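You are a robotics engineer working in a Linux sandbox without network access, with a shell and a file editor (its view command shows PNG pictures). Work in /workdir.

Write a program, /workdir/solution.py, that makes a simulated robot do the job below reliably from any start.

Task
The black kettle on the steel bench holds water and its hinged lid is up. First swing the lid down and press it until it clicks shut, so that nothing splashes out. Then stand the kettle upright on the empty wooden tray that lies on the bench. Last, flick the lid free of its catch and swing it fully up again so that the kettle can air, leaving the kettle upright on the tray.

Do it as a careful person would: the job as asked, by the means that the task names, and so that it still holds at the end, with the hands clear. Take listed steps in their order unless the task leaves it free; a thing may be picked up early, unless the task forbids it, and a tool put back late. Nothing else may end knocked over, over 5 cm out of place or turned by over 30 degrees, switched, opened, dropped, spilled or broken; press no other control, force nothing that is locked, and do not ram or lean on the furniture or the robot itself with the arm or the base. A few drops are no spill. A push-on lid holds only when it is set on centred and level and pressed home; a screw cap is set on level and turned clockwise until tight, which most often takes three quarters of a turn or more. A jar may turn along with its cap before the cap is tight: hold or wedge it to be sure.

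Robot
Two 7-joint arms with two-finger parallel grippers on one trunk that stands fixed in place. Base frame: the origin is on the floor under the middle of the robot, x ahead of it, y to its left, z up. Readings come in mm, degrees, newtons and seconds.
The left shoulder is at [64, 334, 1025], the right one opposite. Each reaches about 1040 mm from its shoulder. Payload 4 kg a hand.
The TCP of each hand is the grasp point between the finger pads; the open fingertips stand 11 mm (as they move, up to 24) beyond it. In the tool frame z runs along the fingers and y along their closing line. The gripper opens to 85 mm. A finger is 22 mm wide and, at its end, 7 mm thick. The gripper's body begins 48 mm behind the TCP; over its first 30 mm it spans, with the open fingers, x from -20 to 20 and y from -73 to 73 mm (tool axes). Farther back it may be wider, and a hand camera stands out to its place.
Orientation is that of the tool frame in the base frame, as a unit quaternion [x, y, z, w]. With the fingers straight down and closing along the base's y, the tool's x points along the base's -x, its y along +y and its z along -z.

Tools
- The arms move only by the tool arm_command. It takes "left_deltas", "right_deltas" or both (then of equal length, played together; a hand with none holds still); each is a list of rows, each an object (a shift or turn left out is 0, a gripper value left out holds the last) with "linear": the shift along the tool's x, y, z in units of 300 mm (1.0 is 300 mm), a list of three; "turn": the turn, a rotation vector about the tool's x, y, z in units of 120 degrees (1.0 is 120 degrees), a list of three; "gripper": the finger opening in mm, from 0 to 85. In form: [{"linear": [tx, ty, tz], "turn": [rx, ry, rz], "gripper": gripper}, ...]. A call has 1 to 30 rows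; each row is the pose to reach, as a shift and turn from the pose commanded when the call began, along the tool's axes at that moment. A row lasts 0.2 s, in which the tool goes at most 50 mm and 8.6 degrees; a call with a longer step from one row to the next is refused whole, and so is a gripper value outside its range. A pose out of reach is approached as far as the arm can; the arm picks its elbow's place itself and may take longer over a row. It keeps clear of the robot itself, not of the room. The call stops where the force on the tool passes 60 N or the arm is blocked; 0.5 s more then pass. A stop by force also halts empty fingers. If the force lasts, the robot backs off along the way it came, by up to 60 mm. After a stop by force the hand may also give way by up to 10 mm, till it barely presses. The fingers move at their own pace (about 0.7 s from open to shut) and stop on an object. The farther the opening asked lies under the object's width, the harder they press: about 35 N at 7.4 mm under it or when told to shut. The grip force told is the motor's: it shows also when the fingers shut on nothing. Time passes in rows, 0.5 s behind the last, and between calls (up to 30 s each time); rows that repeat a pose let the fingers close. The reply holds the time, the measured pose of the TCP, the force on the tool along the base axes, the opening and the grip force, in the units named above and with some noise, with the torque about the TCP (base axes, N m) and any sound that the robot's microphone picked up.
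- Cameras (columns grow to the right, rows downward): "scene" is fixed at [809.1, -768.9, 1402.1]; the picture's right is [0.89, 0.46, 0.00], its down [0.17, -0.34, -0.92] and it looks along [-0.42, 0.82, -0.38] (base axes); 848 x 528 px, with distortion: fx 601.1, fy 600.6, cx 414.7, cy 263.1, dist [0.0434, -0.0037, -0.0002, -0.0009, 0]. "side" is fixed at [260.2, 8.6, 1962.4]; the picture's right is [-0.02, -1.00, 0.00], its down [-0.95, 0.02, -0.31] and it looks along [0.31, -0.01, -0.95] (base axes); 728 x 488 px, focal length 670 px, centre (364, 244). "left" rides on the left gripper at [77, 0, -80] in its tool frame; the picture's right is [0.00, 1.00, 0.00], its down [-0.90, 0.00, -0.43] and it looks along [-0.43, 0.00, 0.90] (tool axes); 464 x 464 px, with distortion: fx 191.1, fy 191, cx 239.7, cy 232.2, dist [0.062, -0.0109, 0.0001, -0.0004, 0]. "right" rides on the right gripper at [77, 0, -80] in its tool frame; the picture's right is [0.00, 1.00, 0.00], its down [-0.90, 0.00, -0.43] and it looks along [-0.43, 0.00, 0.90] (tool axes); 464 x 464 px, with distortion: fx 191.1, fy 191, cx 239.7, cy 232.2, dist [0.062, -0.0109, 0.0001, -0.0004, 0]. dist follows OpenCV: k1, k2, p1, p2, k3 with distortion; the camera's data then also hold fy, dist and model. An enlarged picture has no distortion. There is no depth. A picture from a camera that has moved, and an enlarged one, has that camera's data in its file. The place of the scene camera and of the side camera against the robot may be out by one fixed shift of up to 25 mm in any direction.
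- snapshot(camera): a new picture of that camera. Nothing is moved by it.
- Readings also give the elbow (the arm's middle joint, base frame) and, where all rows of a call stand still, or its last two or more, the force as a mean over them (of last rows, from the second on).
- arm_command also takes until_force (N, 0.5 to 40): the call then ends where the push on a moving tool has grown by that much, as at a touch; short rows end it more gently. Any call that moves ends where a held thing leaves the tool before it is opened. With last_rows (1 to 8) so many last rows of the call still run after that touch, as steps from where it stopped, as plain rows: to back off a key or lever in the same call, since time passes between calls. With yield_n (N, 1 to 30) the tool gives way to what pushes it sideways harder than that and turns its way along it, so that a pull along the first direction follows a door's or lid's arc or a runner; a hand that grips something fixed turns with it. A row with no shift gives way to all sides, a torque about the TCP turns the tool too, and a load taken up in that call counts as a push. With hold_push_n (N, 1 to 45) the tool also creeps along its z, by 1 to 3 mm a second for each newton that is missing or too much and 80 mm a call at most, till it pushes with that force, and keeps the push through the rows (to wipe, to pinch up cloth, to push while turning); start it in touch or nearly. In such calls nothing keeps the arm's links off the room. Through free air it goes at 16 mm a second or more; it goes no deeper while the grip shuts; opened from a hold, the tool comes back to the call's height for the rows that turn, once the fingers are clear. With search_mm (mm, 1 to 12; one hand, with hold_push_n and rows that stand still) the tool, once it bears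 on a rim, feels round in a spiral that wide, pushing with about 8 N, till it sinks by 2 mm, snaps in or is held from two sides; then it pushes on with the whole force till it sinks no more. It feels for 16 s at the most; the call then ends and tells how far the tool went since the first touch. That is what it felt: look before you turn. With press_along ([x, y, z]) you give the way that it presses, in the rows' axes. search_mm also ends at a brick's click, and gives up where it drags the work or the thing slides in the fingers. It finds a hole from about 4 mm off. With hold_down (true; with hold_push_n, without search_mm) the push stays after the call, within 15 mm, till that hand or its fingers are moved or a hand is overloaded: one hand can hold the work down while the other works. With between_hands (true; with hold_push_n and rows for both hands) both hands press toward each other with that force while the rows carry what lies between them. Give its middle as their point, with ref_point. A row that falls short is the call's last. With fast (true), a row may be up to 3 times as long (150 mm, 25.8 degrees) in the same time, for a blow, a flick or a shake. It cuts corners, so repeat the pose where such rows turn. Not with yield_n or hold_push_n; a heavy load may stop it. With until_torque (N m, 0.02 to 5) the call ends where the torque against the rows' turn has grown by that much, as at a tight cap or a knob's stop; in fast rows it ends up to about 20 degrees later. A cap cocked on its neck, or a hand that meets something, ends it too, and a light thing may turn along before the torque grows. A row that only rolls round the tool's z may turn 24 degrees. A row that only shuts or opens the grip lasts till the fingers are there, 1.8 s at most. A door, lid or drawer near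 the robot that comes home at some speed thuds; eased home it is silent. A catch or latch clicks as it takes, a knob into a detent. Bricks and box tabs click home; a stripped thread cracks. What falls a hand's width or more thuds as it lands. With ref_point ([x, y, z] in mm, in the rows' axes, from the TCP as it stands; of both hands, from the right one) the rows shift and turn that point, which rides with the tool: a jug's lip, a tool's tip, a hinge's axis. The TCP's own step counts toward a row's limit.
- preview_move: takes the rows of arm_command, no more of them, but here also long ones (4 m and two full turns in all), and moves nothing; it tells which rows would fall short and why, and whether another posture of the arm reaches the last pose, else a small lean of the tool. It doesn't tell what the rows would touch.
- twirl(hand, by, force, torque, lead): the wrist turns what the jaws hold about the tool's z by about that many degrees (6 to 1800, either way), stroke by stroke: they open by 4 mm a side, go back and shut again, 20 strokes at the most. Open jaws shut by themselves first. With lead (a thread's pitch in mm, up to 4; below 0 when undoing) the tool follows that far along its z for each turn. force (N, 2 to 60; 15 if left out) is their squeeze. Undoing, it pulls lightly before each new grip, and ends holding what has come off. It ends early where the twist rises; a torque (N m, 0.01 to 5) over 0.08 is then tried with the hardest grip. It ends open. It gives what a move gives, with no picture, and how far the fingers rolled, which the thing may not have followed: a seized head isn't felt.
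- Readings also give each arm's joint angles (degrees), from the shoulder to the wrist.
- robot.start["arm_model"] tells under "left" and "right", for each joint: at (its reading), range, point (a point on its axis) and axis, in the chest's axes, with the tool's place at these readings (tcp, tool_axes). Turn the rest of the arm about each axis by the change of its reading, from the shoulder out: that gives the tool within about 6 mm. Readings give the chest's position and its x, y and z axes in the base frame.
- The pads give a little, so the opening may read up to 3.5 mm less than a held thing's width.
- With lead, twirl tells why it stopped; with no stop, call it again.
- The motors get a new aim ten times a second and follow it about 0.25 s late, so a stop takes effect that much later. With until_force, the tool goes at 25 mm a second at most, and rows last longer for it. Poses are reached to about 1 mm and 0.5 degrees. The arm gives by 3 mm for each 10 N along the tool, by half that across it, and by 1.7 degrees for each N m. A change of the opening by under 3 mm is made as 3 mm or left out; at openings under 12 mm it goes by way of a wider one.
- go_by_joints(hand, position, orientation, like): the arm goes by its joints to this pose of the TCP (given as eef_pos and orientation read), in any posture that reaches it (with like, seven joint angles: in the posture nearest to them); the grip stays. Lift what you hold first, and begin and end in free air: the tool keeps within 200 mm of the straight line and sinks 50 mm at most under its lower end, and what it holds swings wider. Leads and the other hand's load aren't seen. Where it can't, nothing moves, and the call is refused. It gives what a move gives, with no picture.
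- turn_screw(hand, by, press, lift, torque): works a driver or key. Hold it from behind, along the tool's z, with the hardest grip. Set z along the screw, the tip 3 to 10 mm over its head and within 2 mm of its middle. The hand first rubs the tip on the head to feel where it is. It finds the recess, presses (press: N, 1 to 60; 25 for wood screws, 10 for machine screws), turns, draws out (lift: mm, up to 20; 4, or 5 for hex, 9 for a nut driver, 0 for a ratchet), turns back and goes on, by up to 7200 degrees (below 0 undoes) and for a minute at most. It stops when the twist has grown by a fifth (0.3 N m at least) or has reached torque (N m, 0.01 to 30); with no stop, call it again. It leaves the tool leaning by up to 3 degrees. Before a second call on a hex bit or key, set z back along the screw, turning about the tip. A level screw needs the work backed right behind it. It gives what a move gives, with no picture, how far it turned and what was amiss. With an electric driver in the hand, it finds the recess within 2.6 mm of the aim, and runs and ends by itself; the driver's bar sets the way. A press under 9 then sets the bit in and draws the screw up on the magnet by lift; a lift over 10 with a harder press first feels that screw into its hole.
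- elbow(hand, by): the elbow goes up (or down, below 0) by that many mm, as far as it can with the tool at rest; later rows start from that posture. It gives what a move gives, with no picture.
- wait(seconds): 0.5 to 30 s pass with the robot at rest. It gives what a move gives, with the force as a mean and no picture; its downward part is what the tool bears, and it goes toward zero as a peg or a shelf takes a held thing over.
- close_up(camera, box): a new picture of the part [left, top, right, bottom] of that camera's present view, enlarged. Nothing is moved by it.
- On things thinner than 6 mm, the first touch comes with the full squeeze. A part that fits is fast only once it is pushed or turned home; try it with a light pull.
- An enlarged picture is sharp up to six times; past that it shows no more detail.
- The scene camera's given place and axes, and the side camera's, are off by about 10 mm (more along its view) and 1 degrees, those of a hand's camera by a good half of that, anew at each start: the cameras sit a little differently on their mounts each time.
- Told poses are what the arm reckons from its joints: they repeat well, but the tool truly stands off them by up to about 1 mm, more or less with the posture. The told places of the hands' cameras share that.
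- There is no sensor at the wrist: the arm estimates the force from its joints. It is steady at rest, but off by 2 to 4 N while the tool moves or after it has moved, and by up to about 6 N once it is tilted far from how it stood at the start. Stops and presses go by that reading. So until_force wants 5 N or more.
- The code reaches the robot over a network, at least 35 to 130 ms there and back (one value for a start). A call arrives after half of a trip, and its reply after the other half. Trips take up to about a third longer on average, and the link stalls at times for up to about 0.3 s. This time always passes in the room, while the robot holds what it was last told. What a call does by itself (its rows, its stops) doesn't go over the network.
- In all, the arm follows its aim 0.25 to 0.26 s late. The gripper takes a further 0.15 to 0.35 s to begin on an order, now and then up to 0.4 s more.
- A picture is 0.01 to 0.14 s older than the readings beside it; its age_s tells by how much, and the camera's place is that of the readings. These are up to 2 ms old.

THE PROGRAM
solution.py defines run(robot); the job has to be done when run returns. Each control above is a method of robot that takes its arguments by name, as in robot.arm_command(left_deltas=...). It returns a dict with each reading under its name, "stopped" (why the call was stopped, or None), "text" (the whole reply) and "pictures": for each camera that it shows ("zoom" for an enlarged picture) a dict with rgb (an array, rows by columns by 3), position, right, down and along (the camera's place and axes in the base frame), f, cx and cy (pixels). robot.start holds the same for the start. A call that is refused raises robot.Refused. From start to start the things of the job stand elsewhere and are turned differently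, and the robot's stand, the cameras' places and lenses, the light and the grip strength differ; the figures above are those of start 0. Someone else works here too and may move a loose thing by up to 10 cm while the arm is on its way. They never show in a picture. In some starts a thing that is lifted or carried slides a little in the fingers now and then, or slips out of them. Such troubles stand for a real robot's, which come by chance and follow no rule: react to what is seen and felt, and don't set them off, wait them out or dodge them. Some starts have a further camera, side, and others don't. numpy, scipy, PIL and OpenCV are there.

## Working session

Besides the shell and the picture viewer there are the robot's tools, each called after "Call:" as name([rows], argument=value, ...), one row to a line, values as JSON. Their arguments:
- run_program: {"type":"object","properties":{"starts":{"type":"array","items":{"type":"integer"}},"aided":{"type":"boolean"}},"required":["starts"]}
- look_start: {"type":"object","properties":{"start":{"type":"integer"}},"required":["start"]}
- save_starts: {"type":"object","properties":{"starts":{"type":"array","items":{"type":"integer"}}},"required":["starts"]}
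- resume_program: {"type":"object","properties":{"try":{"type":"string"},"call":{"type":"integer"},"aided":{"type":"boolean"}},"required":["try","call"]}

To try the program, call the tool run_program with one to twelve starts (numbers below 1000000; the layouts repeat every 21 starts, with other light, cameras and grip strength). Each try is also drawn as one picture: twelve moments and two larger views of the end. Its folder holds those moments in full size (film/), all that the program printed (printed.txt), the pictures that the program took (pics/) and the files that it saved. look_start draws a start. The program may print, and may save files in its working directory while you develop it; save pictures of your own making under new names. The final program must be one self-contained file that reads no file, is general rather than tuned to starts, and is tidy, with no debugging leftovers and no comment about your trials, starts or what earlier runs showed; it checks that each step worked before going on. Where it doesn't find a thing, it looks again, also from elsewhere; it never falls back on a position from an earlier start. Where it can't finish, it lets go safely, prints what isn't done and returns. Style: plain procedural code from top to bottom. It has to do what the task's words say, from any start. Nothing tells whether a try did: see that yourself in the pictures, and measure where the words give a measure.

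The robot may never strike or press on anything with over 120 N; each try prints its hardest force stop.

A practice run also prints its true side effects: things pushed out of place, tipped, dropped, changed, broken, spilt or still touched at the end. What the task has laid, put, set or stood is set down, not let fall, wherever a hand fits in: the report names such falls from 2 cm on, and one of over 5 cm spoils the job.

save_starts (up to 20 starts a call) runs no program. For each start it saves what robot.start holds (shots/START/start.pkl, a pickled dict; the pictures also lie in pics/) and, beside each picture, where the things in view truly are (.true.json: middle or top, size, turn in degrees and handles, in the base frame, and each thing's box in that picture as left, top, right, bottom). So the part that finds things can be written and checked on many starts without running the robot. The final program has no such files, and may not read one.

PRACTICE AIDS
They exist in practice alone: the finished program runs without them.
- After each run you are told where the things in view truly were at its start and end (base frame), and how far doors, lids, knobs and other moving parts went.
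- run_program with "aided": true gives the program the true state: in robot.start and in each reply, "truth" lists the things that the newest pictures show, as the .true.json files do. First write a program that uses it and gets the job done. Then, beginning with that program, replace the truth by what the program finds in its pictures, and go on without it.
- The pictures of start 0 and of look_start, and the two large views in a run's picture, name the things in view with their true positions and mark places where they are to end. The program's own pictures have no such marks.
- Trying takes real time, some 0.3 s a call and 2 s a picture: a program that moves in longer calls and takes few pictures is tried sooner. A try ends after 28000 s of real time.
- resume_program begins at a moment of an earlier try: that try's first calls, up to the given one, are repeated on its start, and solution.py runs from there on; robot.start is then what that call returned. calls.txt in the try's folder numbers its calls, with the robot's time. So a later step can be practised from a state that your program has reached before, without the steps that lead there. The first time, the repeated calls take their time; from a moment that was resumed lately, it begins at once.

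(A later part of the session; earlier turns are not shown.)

View /workdir/pics/m_scene.png

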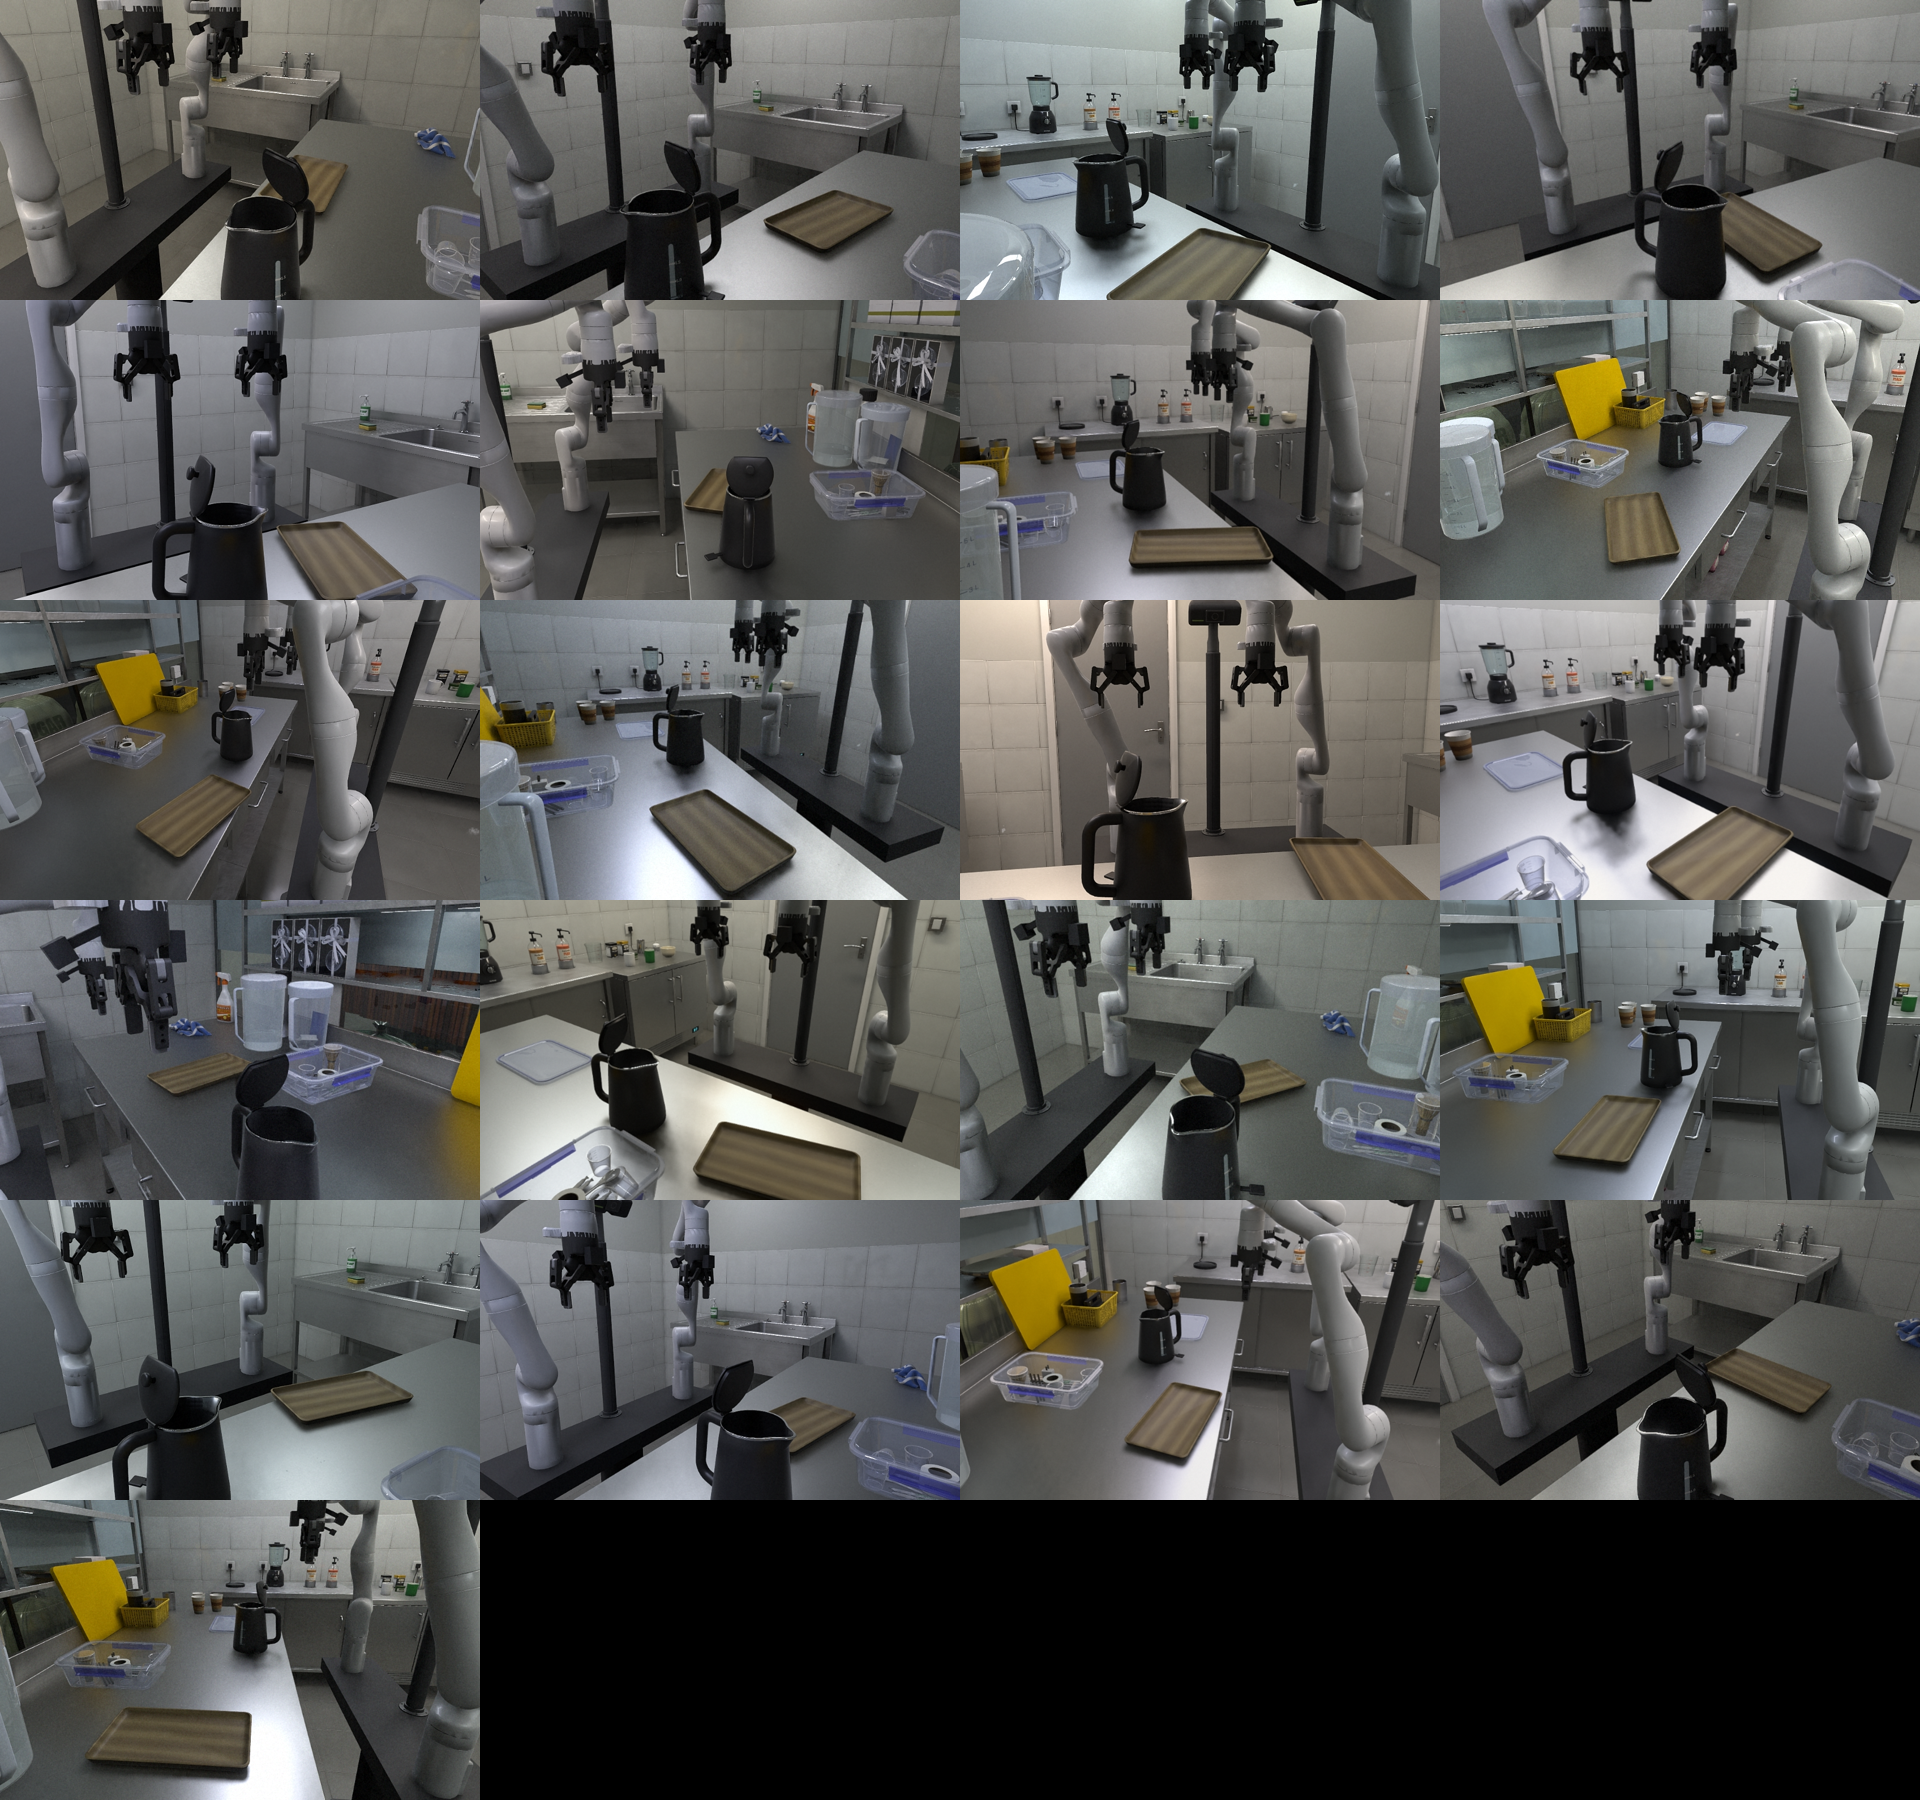

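View /workdir/pics/m_right.png

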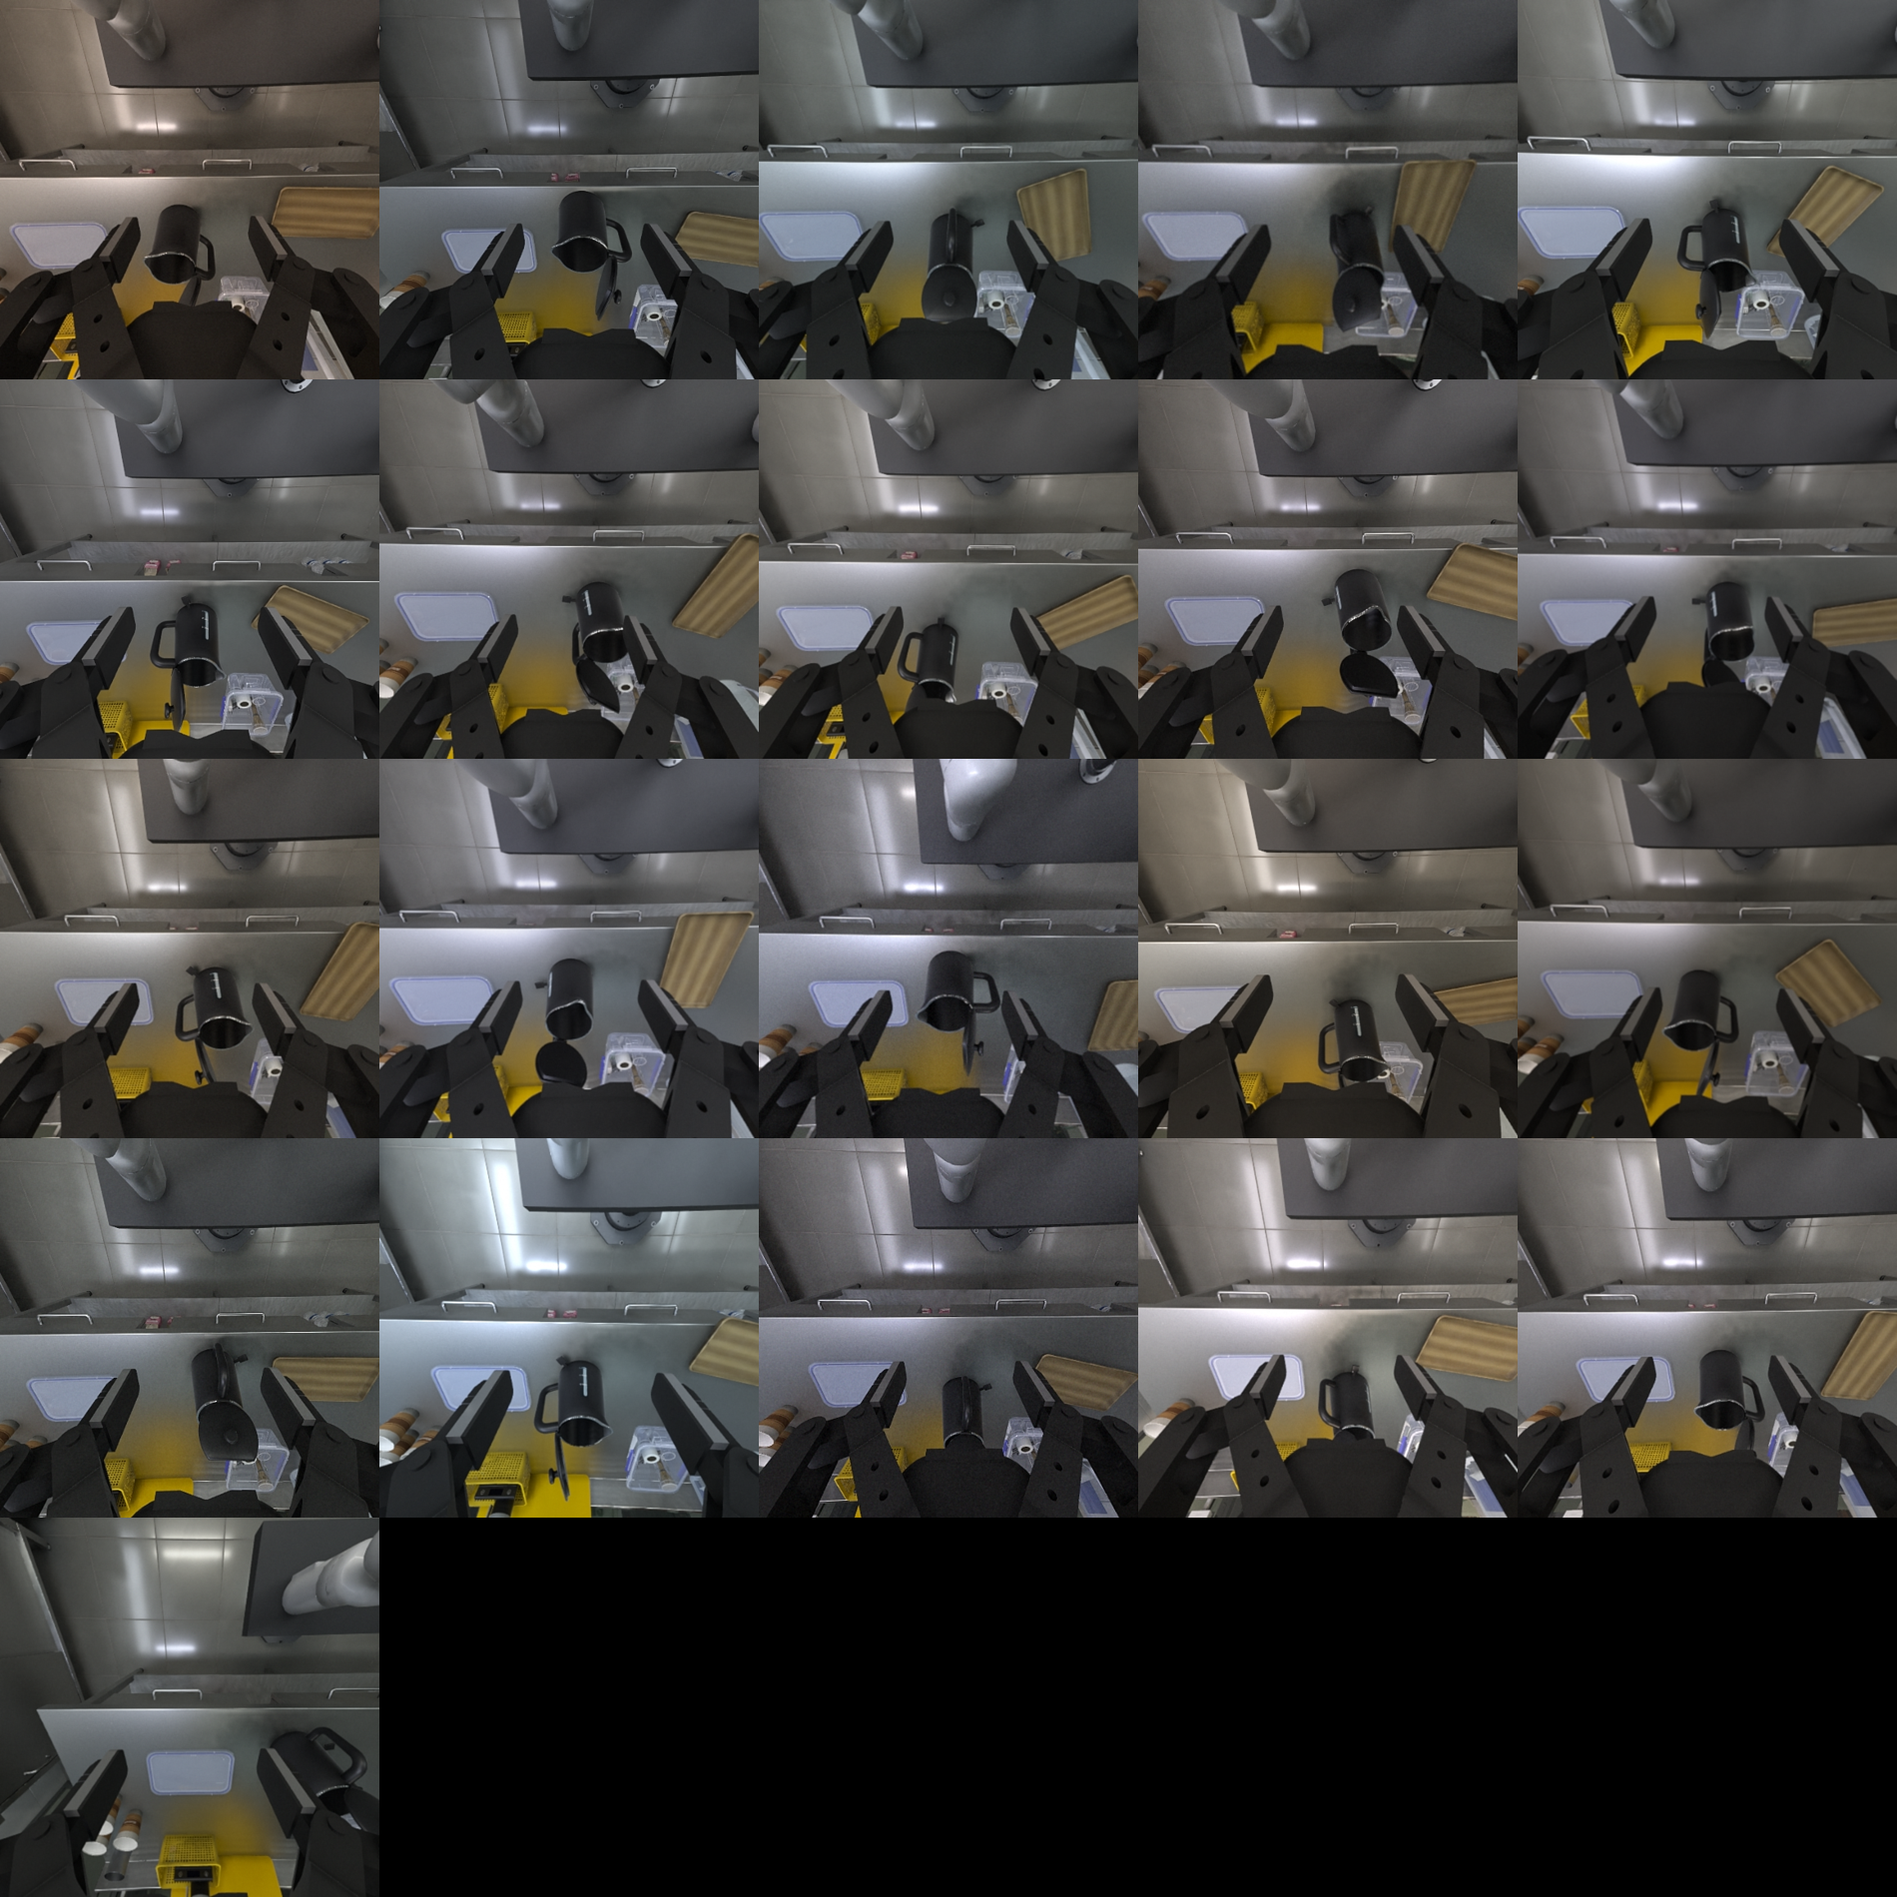

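```bash
cd /workdir; cat shots/3/pics/000_*.true.json | tr '{' '\n' | grep -E 'switch|wooden'; cat shots/8/pics/000_*.true.json | tr '{' '\n' | grep -E 'switch|wooden'; python3 - <<'E'
import pickle, numpy as np
from scipy.spatial.transform import Rotation as R
for s in range(40):
    d=pickle.load(open(f'/workdir/shots/{s}/start.pkl','rb'))
    o=[]
    for h in ['left','right']:
        p=d['pictures'][h]; M=R.from_quat(d[h+'_orientation']).as_matrix()
        o.append((np.round(M.T@(p['position']-np.array(d[h+'_eef_pos']))),np.round(M.T@p['along'],2),np.round(M.T@p['right'],2)))
    print(s,*o[0],*o[1],d['right_joint angles'],np.round(d['right_orientation'],2), d['pictures']['side']['position'])
E
mkdir -p dev
cat > solution.py <<'E'
import numpy as np
from PIL import Image
def run(robot):
    T={t['name']:t for t in robot.start['truth']} if isinstance(robot.start['truth'],list) else robot.start['truth']
    print(T)
    k=np.array(T['kettle']['centre'])
    for cam in ['scene','side']:
        p=robot.start['pictures'][cam]
        for z,hw in [(1000,190),(1080,100)]:
            c=k.copy(); c[2]=z
            d=c-p['position']; w=d@p['along']
            u=p['cx']+p['f']*(d@p['right'])/w; v=p['cy']+p['f']*(d@p['down'])/w; r=hw*p['f']/w
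            H,W=p['rgb'].shape[:2]
            out=robot.close_up(camera=cam,box=[max(0,int(u-r)),max(0,int(v-r)),min(W,int(u+r)),min(H,int(v+r))])
            print({a:(b if a!='rgb' else b.shape) for a,b in out['pictures']['zoom'].items()})
E
```

```text
"name": "wooden tray", "centre": [536.0, 80.0, 861.0], "size": [360.0, 200.0, 22.0], "yaw": -179.0, "tilt": 0, "foot_top_z": [850.0, 872.0], "box": [189, 173, 276, 295]}, 
"name": "kettle switch", "centre": [521.0, -103.0, 872.0], "handles": [[516.0, -101.0, 876.0]], "moves": "turns", "axis": [-0.39, -0.92, 0.0], "pivot": [557.0, -119.0, 872.0], "now": 0.0, "shut_open": [0.0, 14.0], "box": [157, 231, 170, 250]}]}
"name": "wooden tray", "centre": [536.0, 80.0, 861.0], "size": [360.0, 200.0, 22.0], "yaw": -179.0, "tilt": 0, "foot_top_z": [850.0, 872.0], "box": [305, 195, 415, 312]}, 
"name": "kettle switch", "centre": [521.0, -103.0, 872.0], "handles": [[516.0, -101.0, 876.0]], "moves": "turns", "axis": [-0.39, -0.92, 0.0], "pivot": [557.0, -119.0, 872.0], "now": 0.0, "shut_open": [0.0, 14.0], "box": [275, 250, 289, 267]}]}
"name": "wooden tray", "centre": [536.0, 80.0, 861.0], "size": [360.0, 200.0, 22.0], "yaw": -179.0, "tilt": 0, "foot_top_z": [850.0, 872.0], "box": [494, 339, 676, 485]}, 
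"name": "kettle switch", "centre": [521.0, -103.0, 872.0], "handles": [[516.0, -101.0, 876.0]], "moves": "turns", "axis": [-0.39, -0.92, 0.0], "pivot": [557.0, -119.0, 872.0], "now": 0.0, "shut_open": [0.0, 14.0]}]}
"name": "wooden tray", "centre": [536.0, 80.0, 861.0], "size": [360.0, 200.0, 22.0], "yaw": -179.0, "tilt": 0, "foot_top_z": [850.0, 872.0], "box": [383, 151, 569, 362]}, 
"name": "kettle switch", "centre": [521.0, -103.0, 872.0], "handles": [[516.0, -101.0, 876.0]], "moves": "turns", "axis": [-0.39, -0.92, 0.0], "pivot": [557.0, -119.0, 872.0], "now": 0.0, "shut_open": [0.0, 14.0], "box": [373, 273, 384, 285]}]}
"name": "kettle switch", "centre": [553.0, -259.0, 872.0], "handles": [[555.0, -264.0, 876.0]], "moves": "turns", "axis": [0.94, 0.35, 0.0], "pivot": [539.0, -223.0, 872.0], "now": 0.0, "shut_open": [0.0, 14.0]}]}
"name": "kettle switch", "centre": [553.0, -259.0, 872.0], "handles": [[555.0, -264.0, 876.0]], "moves": "turns", "axis": [0.94, 0.35, 0.0], "pivot": [539.0, -223.0, 872.0], "now": 0.0, "shut_open": [0.0, 14.0], "box": [224, 267, 240, 277]}]}
"name": "kettle switch", "centre": [553.0, -259.0, 872.0], "handles": [[555.0, -264.0, 876.0]], "moves": "turns", "axis": [0.94, 0.35, 0.0], "pivot": [539.0, -223.0, 872.0], "now": 0.0, "shut_open": [0.0, 14.0]}]}
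"name": "kettle switch", "centre": [553.0, -259.0, 872.0], "handles": [[555.0, -264.0, 876.0]], "moves": "turns", "axis": [0.94, 0.35, 0.0], "pivot": [539.0, -223.0, 872.0], "now": 0.0, "shut_open": [0.0, 14.0], "box": [208, 239, 218, 250]}]}
0 [ 77.   1. -78.] [-0.43  0.    0.9 ] [ 0.  1. -0.] [ 77.  -0. -80.] [-0.43  0.    0.9 ] [ 0.  1. -0.] [64.5, -3.5, 35.5, 73.9, 2.1, 109.1, 151.7] [ 0.  1. -0. -0.] [ 260.2    8.6 1962.4]
1 [ 76.  -0. -79.] [-0.43  0.    0.9 ] [ 0.  1. -0.] [ 77.  -0. -80.] [-0.43 -0.    0.9 ] [0. 1. 0.] [94.2, -17.4, 62.6, 75.4, 16.6, 111.9, 153.6] [0. 1. 0. 0.] [ 627.7  -38.7 1997.1]
2 [ 76.   0. -79.] [-0.43  0.    0.9 ] [-0.  1. -0.] [ 77.  -0. -80.] [-0.43  0.    0.9 ] [-0.  1. -0.] [49.2, -1.9, 21.7, 72.9, 0.7, 108.9, 152.8] [0. 1. 0. 0.] [ 595.7  -56.4 1944.3]
3 [ 77.   1. -78.] [-0.43 -0.    0.9 ] [-0.  1.  0.] [ 77.   0. -80.] [-0.43 -0.    0.9 ] [-0.  1.  0.] [86.7, -8.6, 50.8, 75.9, 7.1, 109.6, 146.2] [-0.  1. -0. -0.] [ 754.4 -235.7 1846.5]
4 [ 77.  -0. -79.] [-0.43 -0.    0.9 ] [-0.  1. -0.] [ 77.   0. -80.] [-0.43 -0.    0.9 ] [-0.  1.  0.] [28.7, 1.4, 0.0, 69.6, 0.0, 108.9, 151.4] [-0.  1.  0.  0.] [ 688.2 -194.3 1923.1]
5 [ 78.   1. -79.] [-0.43 -0.    0.9 ] [0. 1. 0.] [ 77.   0. -80.] [-0.43 -0.    0.9 ] [0. 1. 0.] [83.9, -14.2, 43.5, 79.2, 10.4, 111.0, 142.7] [-0.  1.  0. -0.] [ 467.7  286.4 1922.4]
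6 [ 76.   1. -79.] [-0.43  0.    0.9 ] [0. 1. 0.] [ 77.  -0. -80.] [-0.43 -0.    0.9 ] [0. 1. 0.] [29.9, -0.2, 2.7, 71.4, 0.0, 108.9, 152.7] [0. 1. 0. 0.] [ 541.4  340.5 1956.7]
7 [ 77.  -1. -79.] [-0.43 -0.    0.9 ] [-0.  1.  0.] [ 78.   0. -80.] [-0.43 -0.    0.9 ] [-0.  1. -0.] [73.0, -6.8, 41.2, 75.9, 4.8, 109.4, 149.8] [-0.  1. -0. -0.] [ 508.   -99.5 2039.5]
8 [ 78.  -1. -78.] [-0.43  0.    0.9 ] [ 0.  1. -0.] [ 77.   0. -80.] [-0.43  0.    0.9 ] [0. 1. 0.] [92.4, -11.6, 52.2, 76.8, 9.8, 110.1, 142.6] [0. 1. 0. 0.] [ 639.7  243.8 1945.5]
9 [ 78.  -1. -79.] [-0.43 -0.    0.9 ] [0. 1. 0.] [ 77.   0. -80.] [-0.43  0.    0.9 ] [-0.  1. -0.] [49.2, -1.9, 21.7, 72.8, 0.8, 108.9, 152.8] [-0.  1. -0.  0.] [ 682.3    4.1 2002.5]
10 [ 78.  -0. -79.] [-0.43 -0.    0.9 ] [-0.  1.  0.] [ 77.   0. -80.] [-0.43 -0.    0.9 ] [0. 1. 0.] [102.5, -21.9, 62.0, 75.2, 21.1, 114.0, 146.5] [ 0.  1.  0. -0.] [ 670.1  124.1 1969.1]
11 [ 76.   0. -78.] [-0.43  0.    0.9 ] [-0.  1. -0.] [ 77.  -0. -80.] [-0.43  0.    0.9 ] [ 0.  1. -0.] [82.8, -12.0, 44.8, 78.1, 9.0, 110.2, 144.5] [0. 1. 0. 0.] [ 864.3  237.3 2211.4]
12 [ 76.  -1. -79.] [-0.43 -0.    0.9 ] [-0.  1.  0.] [ 77.  -0. -80.] [-0.43 -0.    0.9 ] [0. 1. 0.] [-73.0, -13.9, -42.5, 78.4, -10.0, 111.7, -152.5] [ 0.  1.  0. -0.] [ 702.4  -67.9 2017. ]
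13 [ 78.   1. -79.] [-0.43 -0.    0.9 ] [-0.  1.  0.] [ 77.   0. -80.] [-0.43 -0.    0.9 ] [-0.  1.  0.] [86.9, -12.4, 47.1, 77.8, 9.8, 110.3, 143.0] [0. 1. 0. 0.] [ 804.9  328.3 1924.5]
14 [ 77.  -1. -79.] [-0.43  0.    0.9 ] [-0.  1. -0.] [ 77.   0. -80.] [-0.43 -0.    0.9 ] [-0.  1.  0.] [74.7, -6.1, 43.0, 75.3, 4.4, 109.1, 149.7] [0. 1. 0. 0.] [ 603.4 -382.9 2282.7]
15 [ 78.   1. -79.] [-0.43 -0.    0.9 ] [-0.  1. -0.] [ 76.   0. -80.] [-0.43 -0.    0.9 ] [-0.  1.  0.] [64.6, -3.6, 35.6, 74.0, 2.2, 109.0, 151.7] [ 0.  1.  0. -0.] [ 577.2  146.7 1936.5]
16 [ 76.   0. -78.] [-0.43  0.    0.9 ] [-0.  1. -0.] [ 77.  -0. -80.] [-0.43  0.    0.9 ] [ 0.  1. -0.] [86.8, -10.1, 66.4, 74.0, 9.8, 109.8, 162.5] [0. 1. 0. 0.] [ 428.   146.4 2032.1]
17 [ 77.  -1. -78.] [-0.43 -0.    0.9 ] [0. 1. 0.] [ 77.   0. -80.] [-0.43 -0.    0.9 ] [-0.  1. -0.] [77.5, -15.7, 53.7, 77.5, 13.6, 111.3, 160.2] [0. 1. 0. 0.] [ 791.2  -35.2 1940.2]
18 [ 76.  -1. -79.] [-0.43 -0.    0.9 ] [0. 1. 0.] [ 77.   0. -80.] [-0.43 -0.    0.9 ] [-0.  1.  0.] [102.2, -21.4, 62.5, 75.0, 20.6, 113.8, 147.2] [0. 1. 0. 0.] [ 649.5 -122.3 2004.2]
19 [ 76.  -0. -78.] [-0.43 -0.    0.9 ] [-0.  1. -0.] [ 77.  -0. -80.] [-0.43 -0.    0.9 ] [-0.  1. -0.] [86.0, -17.6, 57.1, 76.8, 15.8, 112.0, 156.0] [-0.  1.  0.  0.] [ 449.1 -188.  1968.2]
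20 [ 77.   1. -79.] [-0.43  0.    0.9 ] [-0.  1. -0.] [ 77.   0. -80.] [-0.43 -0.    0.9 ] [0. 1. 0.] [-26.5, 7.5, 44.3, 64.7, -5.6, 109.9, -111.4] [0. 1. 0. 0.] [ 680.2 -288.3 2140.2]
21 [ 76.   0. -79.] [-0.43 -0.    0.9 ] [0. 1. 0.] [ 77.  -0. -80.] [-0.43 -0.    0.9 ] [-0.  1.  0.] [94.2, -17.3, 62.7, 75.4, 16.6, 111.9, 153.7] [0. 1. 0. 0.] [ 643.5 -248.1 1952.9]
22 [ 78.   1. -78.] [-0.43 -0.    0.9 ] [-0.  1.  0.] [ 77.   0. -80.] [-0.43  0.    0.9 ] [ 0.  1. -0.] [95.0, -20.1, 59.4, 76.3, 19.0, 113.4, 150.4] [ 0.  1. -0. -0.] [ 638.2 -150.1 1984.4]
23 [ 78.  -1. -78.] [-0.43 -0.    0.9 ] [0. 1. 0.] [ 77.   0. -80.] [-0.43 -0.    0.9 ] [0. 1. 0.] [93.7, -16.6, 62.8, 75.3, 16.4, 111.8, 154.5] [-0.  1. -0.  0.] [ 638.9  284.7 1897.1]
24 [ 77.   1. -78.] [-0.43  0.    0.9 ] [ 0.  1. -0.] [ 77.   0. -80.] [-0.43  0.    0.9 ] [ 0.  1. -0.] [86.8, -12.3, 47.2, 77.8, 9.6, 110.2, 143.1] [0. 1. 0. 0.] [ 469.3  135.  1879.1]
25 [ 77.  -1. -79.] [-0.43  0.    0.9 ] [ 0.  1. -0.] [ 77.   0. -80.] [-0.43 -0.    0.9 ] [0. 1. 0.] [71.9, -7.9, 39.5, 76.6, 5.4, 109.4, 149.3] [-0.  1.  0.  0.] [ 786.5 -187.5 1892.6]
26 [ 78.  -0. -78.] [-0.43 -0.    0.9 ] [0. 1. 0.] [ 77.   0. -80.] [-0.43  0.    0.9 ] [-0.  1. -0.] [22.1, -6.5, 2.4, 69.0, 0.3, 117.5, 160.4] [0. 1. 0. 0.] [ 568.3  310.7 1913.8]
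27 [ 77.  -1. -78.] [-0.43  0.    0.9 ] [ 0.  1. -0.] [ 77.   0. -80.] [-0.43  0.    0.9 ] [ 0.  1. -0.] [104.7, -11.8, 61.5, 75.2, 11.0, 110.2, 140.2] [0. 1. 0. 0.] [ 553.9  -27.9 1985.5]
28 [ 77.  -1. -78.] [-0.43  0.    0.9 ] [0. 1. 0.] [ 77.   0. -80.] [-0.43 -0.    0.9 ] [0. 1. 0.] [81.3, -10.7, 44.8, 77.5, 7.9, 110.0, 145.7] [0. 1. 0. 0.] [ 731.5  304.1 1978.9]
29 [ 76.   0. -78.] [-0.43 -0.    0.9 ] [-0.  1.  0.] [ 76.  -0. -78.] [-0.43  0.    0.9 ] [ 0.  1. -0.] [89.7, -10.9, 50.9, 76.7, 9.0, 110.0, 143.8] [0. 1. 0. 0.] [ 500.8 -170.3 1933.6]
30 [ 76.   1. -79.] [-0.43  0.    0.9 ] [0. 1. 0.] [ 77.   0. -80.] [-0.43 -0.    0.9 ] [0. 1. 0.] [30.7, 0.1, 3.1, 71.0, 0.0, 108.9, 152.5] [0. 1. 0. 0.] [ 413.7  161.6 2005.8]
31 [ 78.   1. -78.] [-0.43 -0.    0.9 ] [-0.  1.  0.] [ 77.   0. -80.] [-0.43 -0.    0.9 ] [0. 1. 0.] [70.6, -14.7, 34.0, 74.6, 9.2, 117.4, 146.7] [0. 1. 0. 0.] [ 702.1 -228.3 1943.4]
32 [ 78.   0. -79.] [-0.43 -0.    0.9 ] [-0.  1.  0.] [ 77.   0. -80.] [-0.43  0.    0.9 ] [ 0.  1. -0.] [93.1, -16.1, 63.6, 75.1, 15.4, 111.4, 155.3] [0. 1. 0. 0.] [ 674.8  276.  2248.1]
33 [ 76.   0. -79.] [-0.43 -0.    0.9 ] [-0.  1.  0.] [ 77.   0. -80.] [-0.43 -0.    0.9 ] [-0.  1.  0.] [-71.3, -13.0, -43.6, 77.8, -9.5, 111.3, -155.1] [0. 1. 0. 0.] [ 780.8 -269.8 1968.3]
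34 [ 77.  -1. -78.] [-0.43  0.    0.9 ] [ 0.  1. -0.] [ 77.  -0. -80.] [-0.43  0.    0.9 ] [ 0.  1. -0.] [83.4, -11.8, 45.4, 77.9, 8.8, 110.2, 144.5] [0. 1. 0. 0.] [ 751.2  460.2 2268.7]
35 [ 75.  -0. -74.] [-0.43  0.    0.9 ] [0. 1. 0.] [ 77.   0. -80.] [-0.43  0.    0.9 ] [-0.  1. -0.] [83.2, -11.9, 45.2, 78.0, 8.9, 110.3, 144.5] [0. 1. 0. 0.] [ 674.8 -276.9 1937.3]
36 [ 78.  -1. -78.] [-0.43 -0.    0.9 ] [-0.  1. -0.] [ 77.   0. -80.] [-0.43 -0.    0.9 ] [-0.  1.  0.] [28.0, 3.1, -2.2, 67.8, 0.1, 109.1, 149.8] [0. 1. 0. 0.] [ 628.6 -150.9 1898.4]
37 [ 77.   1. -79.] [-0.43 -0.    0.9 ] [-0.  1.  0.] [ 76.   0. -80.] [-0.43  0.    0.9 ] [-0.  1. -0.] [94.4, -20.8, 58.4, 76.5, 19.2, 113.5, 150.3] [-0.  1.  0.  0.] [ 795.5  295.3 1971.2]
38 [ 78.   0. -79.] [-0.43 -0.    0.9 ] [-0.  1.  0.] [ 77.   0. -80.] [-0.43 -0.    0.9 ] [-0.  1.  0.] [78.8, -15.4, 38.4, 74.3, 10.7, 117.5, 143.6] [0. 1. 0. 0.] [ 688.4   43.  1967.6]
39 [ 77.   1. -78.] [-0.43  0.    0.9 ] [-0.  1. -0.] [ 79.   0. -79.] [-0.43  0.    0.9 ] [-0.  1. -0.] [66.9, -13.4, 32.6, 75.7, 8.0, 115.5, 148.5] [-0.  1.  0.  0.] [ 291.4   60.2 1966.4]
```

Call:
run_program(starts=[10,2,4], aided=true)

```text
start 10: the program ran to its end; ended at 0 s after 4 calls; force stops 0; side effects: none; picture: runs/003_start10/film.png
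truly, at the start (base frame, mm): kettle lid middle [637.0, -293.0, 1105.0], turned to 74.9 degrees (shut 0.0, open 82.0); kettle middle [632.0, -279.0, 948.0], turned -71.0 degrees; wood tray top [575.0, 195.0, 856.0], turned -10.0 degrees; kettle switch middle [548.0, -332.0, 872.0], turned to 0.0 degrees (shut 0.0, open 14.0)
truly, at the end (base frame, mm): kettle lid middle [637.0, -293.0, 1105.0], turned to 74.9 degrees (shut 0.0, open 82.0); kettle middle [632.0, -279.0, 948.0], turned -71.0 degrees; wood tray top [575.0, 195.0, 856.0], turned -10.0 degrees; kettle switch middle [548.0, -332.0, 872.0], turned to 0.0 degrees (shut 0.0, open 14.0)
truly, parts that move: kettle lid turns from 0 (shut) to 82 (open) degrees: 74.9 at the start, 74.9 to 74.9 on the way, 74.9 at the end; kettle switch turns from 0 (shut) to 14 (open) degrees: 0 at the start, 0 to 0 on the way, 0 at the end
{'kettle lid': {'name': 'kettle lid', 'centre': [637.0, -293.0, 1105.0], 'handles': [[643.0, -310.0, 1127.0]], 'moves': 'turns', 'axis': [0.95, 0.32, 0.0], 'pivot': [642.0, -307.0, 1049.0], 'now': 74.9, 'shut_open': [0.0, 82.0]}, 'kettle': {'name': 'kettle', 'centre': [632.0, -279.0, 948.0], 'size': [219.0, 156.0, 196.0], 'yaw': -71.0, 'tilt': 0, 'foot_top_z': [850.0, 1046.0], 'handles': [[662.0, -367.0, 963.0]]}, 'wood tray': {'name': 'wood tray', 'top': [575.0, 195.0, 856.0], 'size': [336.0, 176.0], 'yaw': -10.0}, 'kettle switch': {'name': 'kettle switch', 'centre': [548.0, -332.0, 872.0], 'handles': [[545.0, -336.0, 876.0]], 'moves': 'turns', 'axis': [0.75, -0.66, 0.0], 'pivot': [574.0, -303.0, 872.0], 'now': 0.0, 'shut_open': [0.0, 14.0]}}
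{'position': array([1390. , -245.3, 1258.3]), 'right': array([0.1349, 0.9909, 0.    ]), 'down': array([ 0.1337, -0.0182, -0.9909]), 'along': array([-0.9818,  0.1336, -0.1349]), 'f': 1254.0, 'cx': 642.0, 'cy': 57.1, 'age_s': 0.028, 'rgb': (527, 848, 3)}
{'position': array([1390. , -245.3, 1258.3]), 'right': array([0.1349, 0.9909, 0.    ]), 'down': array([ 0.1337, -0.0182, -0.9909]), 'along': array([-0.9818,  0.1336, -0.1349]), 'f': 2006.5, 'cx': 780.5, 'cy': 65.9, 'age_s': 0.041, 'rgb': (527, 848, 3)}
{'position': array([ 670.1,  124.1, 1969.1]), 'right': array([-0.7356,  0.6774,  0.    ]), 'down': array([ 0.6454,  0.7009, -0.3036]), 'along': array([-0.2057, -0.2234, -0.9528]), 'f': 1311.5, 'cx': 679.3, 'cy': 260.7, 'age_s': 0.028, 'rgb': (488, 728, 3)}
{'position': array([ 670.1,  124.1, 1969.1]), 'right': array([-0.7356,  0.6774,  0.    ]), 'down': array([ 0.6454,  0.7009, -0.3036]), 'along': array([-0.2057, -0.2234, -0.9528]), 'f': 2297.8, 'cx': 961.3, 'cy': 335.7, 'age_s': 0.048, 'rgb': (488, 728, 3)}

start 2: the program ran to its end; ended at 0 s after 4 calls; force stops 0; side effects: none; picture: runs/003_start2/film.png
truly, at the start (base frame, mm): kettle lid middle [587.0, -211.0, 1105.0], turned to 74.9 degrees (shut 0.0, open 82.0); kettle middle [602.0, -211.0, 948.0], turned 177.0 degrees; wood tray top [587.0, 151.0, 856.0], turned 22.0 degrees; wooden tray middle [587.0, 151.0, 861.0], turned 22.0 degrees
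truly, at the end (base frame, mm): kettle lid middle [587.0, -211.0, 1105.0], turned to 74.9 degrees (shut 0.0, open 82.0); kettle middle [602.0, -211.0, 948.0], turned 177.0 degrees; wood tray top [587.0, 151.0, 856.0], turned 22.0 degrees; wooden tray middle [587.0, 151.0, 861.0], turned 22.0 degrees
truly, parts that move: kettle lid turns from 0 (shut) to 82 (open) degrees: 74.9 at the start, 74.9 to 74.9 on the way, 74.9 at the end
{'kettle lid': {'name': 'kettle lid', 'centre': [587.0, -211.0, 1105.0], 'handles': [[568.0, -210.0, 1127.0]], 'moves': 'turns', 'axis': [-0.05, -1.0, 0.0], 'pivot': [572.0, -210.0, 1049.0], 'now': 74.9, 'shut_open': [0.0, 82.0]}, 'kettle': {'name': 'kettle', 'centre': [602.0, -211.0, 948.0], 'size': [219.0, 156.0, 196.0], 'yaw': 177.0, 'tilt': 0, 'foot_top_z': [850.0, 1046.0], 'handles': [[508.0, -206.0, 963.0]]}, 'wood tray': {'name': 'wood tray', 'top': [587.0, 151.0, 856.0], 'size': [336.0, 176.0], 'yaw': 22.0}, 'wooden tray': {'name': 'wooden tray', 'centre': [587.0, 151.0, 861.0], 'size': [360.0, 200.0, 22.0], 'yaw': 22.0, 'tilt': 0, 'foot_top_z': [850.0, 872.0]}}
{'position': array([1022.3,  666.6, 1255.6]), 'right': array([-0.7915,  0.6112,  0.    ]), 'down': array([ 0.1237,  0.1602, -0.9793]), 'along': array([-0.5985, -0.7751, -0.2024]), 'f': 1364.6, 'cx': 705.4, 'cy': 185.4, 'age_s': 0.024, 'rgb': (527, 848, 3)}
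{'position': array([1022.3,  666.6, 1255.6]), 'right': array([-0.7915,  0.6112,  0.    ]), 'down': array([ 0.1237,  0.1602, -0.9793]), 'along': array([-0.5985, -0.7751, -0.2024]), 'f': 2557.3, 'cx': 961.5, 'cy': 318.7, 'age_s': 0.037, 'rgb': (527, 848, 3)}
{'position': array([ 595.7,  -56.4, 1944.3]), 'right': array([0.2342, 0.9722, 0.    ]), 'down': array([ 0.9666, -0.2329, -0.1074]), 'along': array([-0.1044,  0.0251, -0.9942]), 'f': 1198.2, 'cx': 556.0, 'cy': 61.0, 'age_s': 0.037, 'rgb': (488, 728, 3)}
{'position': array([ 595.7,  -56.4, 1944.3]), 'right': array([0.2342, 0.9722, 0.    ]), 'down': array([ 0.9666, -0.2329, -0.1074]), 'along': array([-0.1044,  0.0251, -0.9942]), 'f': 2089.1, 'cx': 730.0, 'cy': -84.5, 'age_s': 0.04, 'rgb': (488, 728, 3)}

start 4: the program ran to its end; ended at 0 s after 4 calls; force stops 0; side effects: none; picture: runs/003_start4/film.png
truly, at the start (base frame, mm): kettle lid middle [616.0, -191.0, 1105.0], turned to 74.9 degrees (shut 0.0, open 82.0); kettle middle [619.0, -177.0, 948.0], turned -104.0 degrees; wood tray top [590.0, 172.0, 856.0], turned -21.0 degrees; kettle switch middle [519.0, -178.0, 872.0], turned to 0.0 degrees (shut 0.0, open 14.0)
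truly, at the end (base frame, mm): kettle lid middle [616.0, -191.0, 1105.0], turned to 74.9 degrees (shut 0.0, open 82.0); kettle middle [619.0, -177.0, 948.0], turned -104.0 degrees; wood tray top [590.0, 172.0, 856.0], turned -21.0 degrees; kettle switch middle [519.0, -178.0, 872.0], turned to 0.0 degrees (shut 0.0, open 14.0)
truly, parts that move: kettle lid turns from 0 (shut) to 82 (open) degrees: 74.9 at the start, 74.9 to 74.9 on the way, 74.9 at the end; kettle switch turns from 0 (shut) to 14 (open) degrees: 0 at the start, 0 to 0 on the way, 0 at the end
{'kettle lid': {'name': 'kettle lid', 'centre': [616.0, -191.0, 1105.0], 'handles': [[611.0, -209.0, 1127.0]], 'moves': 'turns', 'axis': [0.97, -0.23, 0.0], 'pivot': [612.0, -206.0, 1049.0], 'now': 74.9, 'shut_open': [0.0, 82.0]}, 'kettle': {'name': 'kettle', 'centre': [619.0, -177.0, 948.0], 'size': [219.0, 156.0, 196.0], 'yaw': -104.0, 'tilt': 0, 'foot_top_z': [850.0, 1046.0], 'handles': [[597.0, -268.0, 963.0]]}, 'wood tray': {'name': 'wood tray', 'top': [590.0, 172.0, 856.0], 'size': [336.0, 176.0], 'yaw': -21.0}, 'kettle switch': {'name': 'kettle switch', 'centre': [519.0, -178.0, 872.0], 'handles': [[514.0, -179.0, 876.0]], 'moves': 'turns', 'axis': [0.28, -0.96, 0.0], 'pivot': [557.0, -166.0, 872.0], 'now': 0.0, 'shut_open': [0.0, 14.0]}}
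{'position': array([1217.6, -467.2, 1325.7]), 'right': array([0.5192, 0.8547, 0.    ]), 'down': array([ 0.1779, -0.1081, -0.9781]), 'along': array([-0.836 ,  0.5078, -0.2081]), 'f': 1355.7, 'cx': 542.3, 'cy': 19.3, 'age_s': 0.092, 'rgb': (527, 848, 3)}
{'position': array([1217.6, -467.2, 1325.7]), 'right': array([0.5192, 0.8547, 0.    ]), 'down': array([ 0.1779, -0.1081, -0.9781]), 'along': array([-0.836 ,  0.5078, -0.2081]), 'f': 1849.5, 'cx': 590.6, 'cy': -5.0, 'age_s': 0.105, 'rgb': (527, 848, 3)}
{'position': array([ 688.2, -194.3, 1923.1]), 'right': array([0.6429, 0.766 , 0.    ]), 'down': array([ 0.7448, -0.6252, -0.2332]), 'along': array([-0.1786,  0.1499, -0.9724]), 'f': 1170.7, 'cx': 404.8, 'cy': 49.0, 'age_s': 0.07, 'rgb': (488, 728, 3)}
{'position': array([ 688.2, -194.3, 1923.1]), 'right': array([0.6429, 0.766 , 0.    ]), 'down': array([ 0.7448, -0.6252, -0.2332]), 'along': array([-0.1786,  0.1499, -0.9724]), 'f': 2042.2, 'cx': 442.4, 'cy': -81.9, 'age_s': 0.093, 'rgb': (488, 728, 3)}
```

```bash
cd /workdir; ls runs/003_start10 runs/003_start10/*; cat runs/003_start10/calls.txt; python3 - <<'E'
from PIL import Image
import glob
fs=[]
for s in [10,2,4]:
    f=sorted(glob.glob(f'/workdir/runs/003_start{s}/pics/*zoom*.png'))
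    fs+=f
print(fs)
sel=[fs[0],fs[1],fs[5],fs[6],fs[9],fs[11]]
M=Image.new('RGB',(848*2,527*3))
for i,f in enumerate(sel):
    im=Image.open(f).point(lambda v:int(255*(v/255)**0.6)); M.paste(im,(848*(i%2),527*(i//2)))
M.save('/workdir/pics/z.png')
E
```

```text
runs/003_start10/calls.txt
runs/003_start10/film.png
runs/003_start10/printed.txt
runs/003_start10/solution.py

runs/003_start10:
calls.txt
film
film.png
pics
printed.txt
solution.py

runs/003_start10/film:
00_0s.png
01_0s.png
02_0s.png
03_0s.png
04_0s.png
05_0s.png
06_0s.png
07_0s.png
08_0s.png
09_0s.png
10_0s.png
11_0s.png

runs/003_start10/pics:
000_left.json
000_left.png
000_right.json
000_right.png
000_scene.json
000_scene.png
000_side.json
000_side.png
001_zoom.json
001_zoom.png
002_zoom.json
002_zoom.png
003_zoom.json
003_zoom.png
004_zoom.json
004_zoom.png
1 0.1 s close_up
2 0.2 s close_up
3 0.3 s close_up
4 0.4 s close_up
['/workdir/runs/003_start10/pics/001_zoom.png', '/workdir/runs/003_start10/pics/002_zoom.png', '/workdir/runs/003_start10/pics/003_zoom.png', '/workdir/runs/003_start10/pics/004_zoom.png', '/workdir/runs/003_start2/pics/001_zoom.png', '/workdir/runs/003_start2/pics/002_zoom.png', '/workdir/runs/003_start2/pics/003_zoom.png', '/workdir/runs/003_start2/pics/004_zoom.png', '/workdir/runs/003_start4/pics/001_zoom.png', '/workdir/runs/003_start4/pics/002_zoom.png', '/workdir/runs/003_start4/pics/003_zoom.png', '/workdir/runs/003_start4/pics/004_zoom.png']
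```

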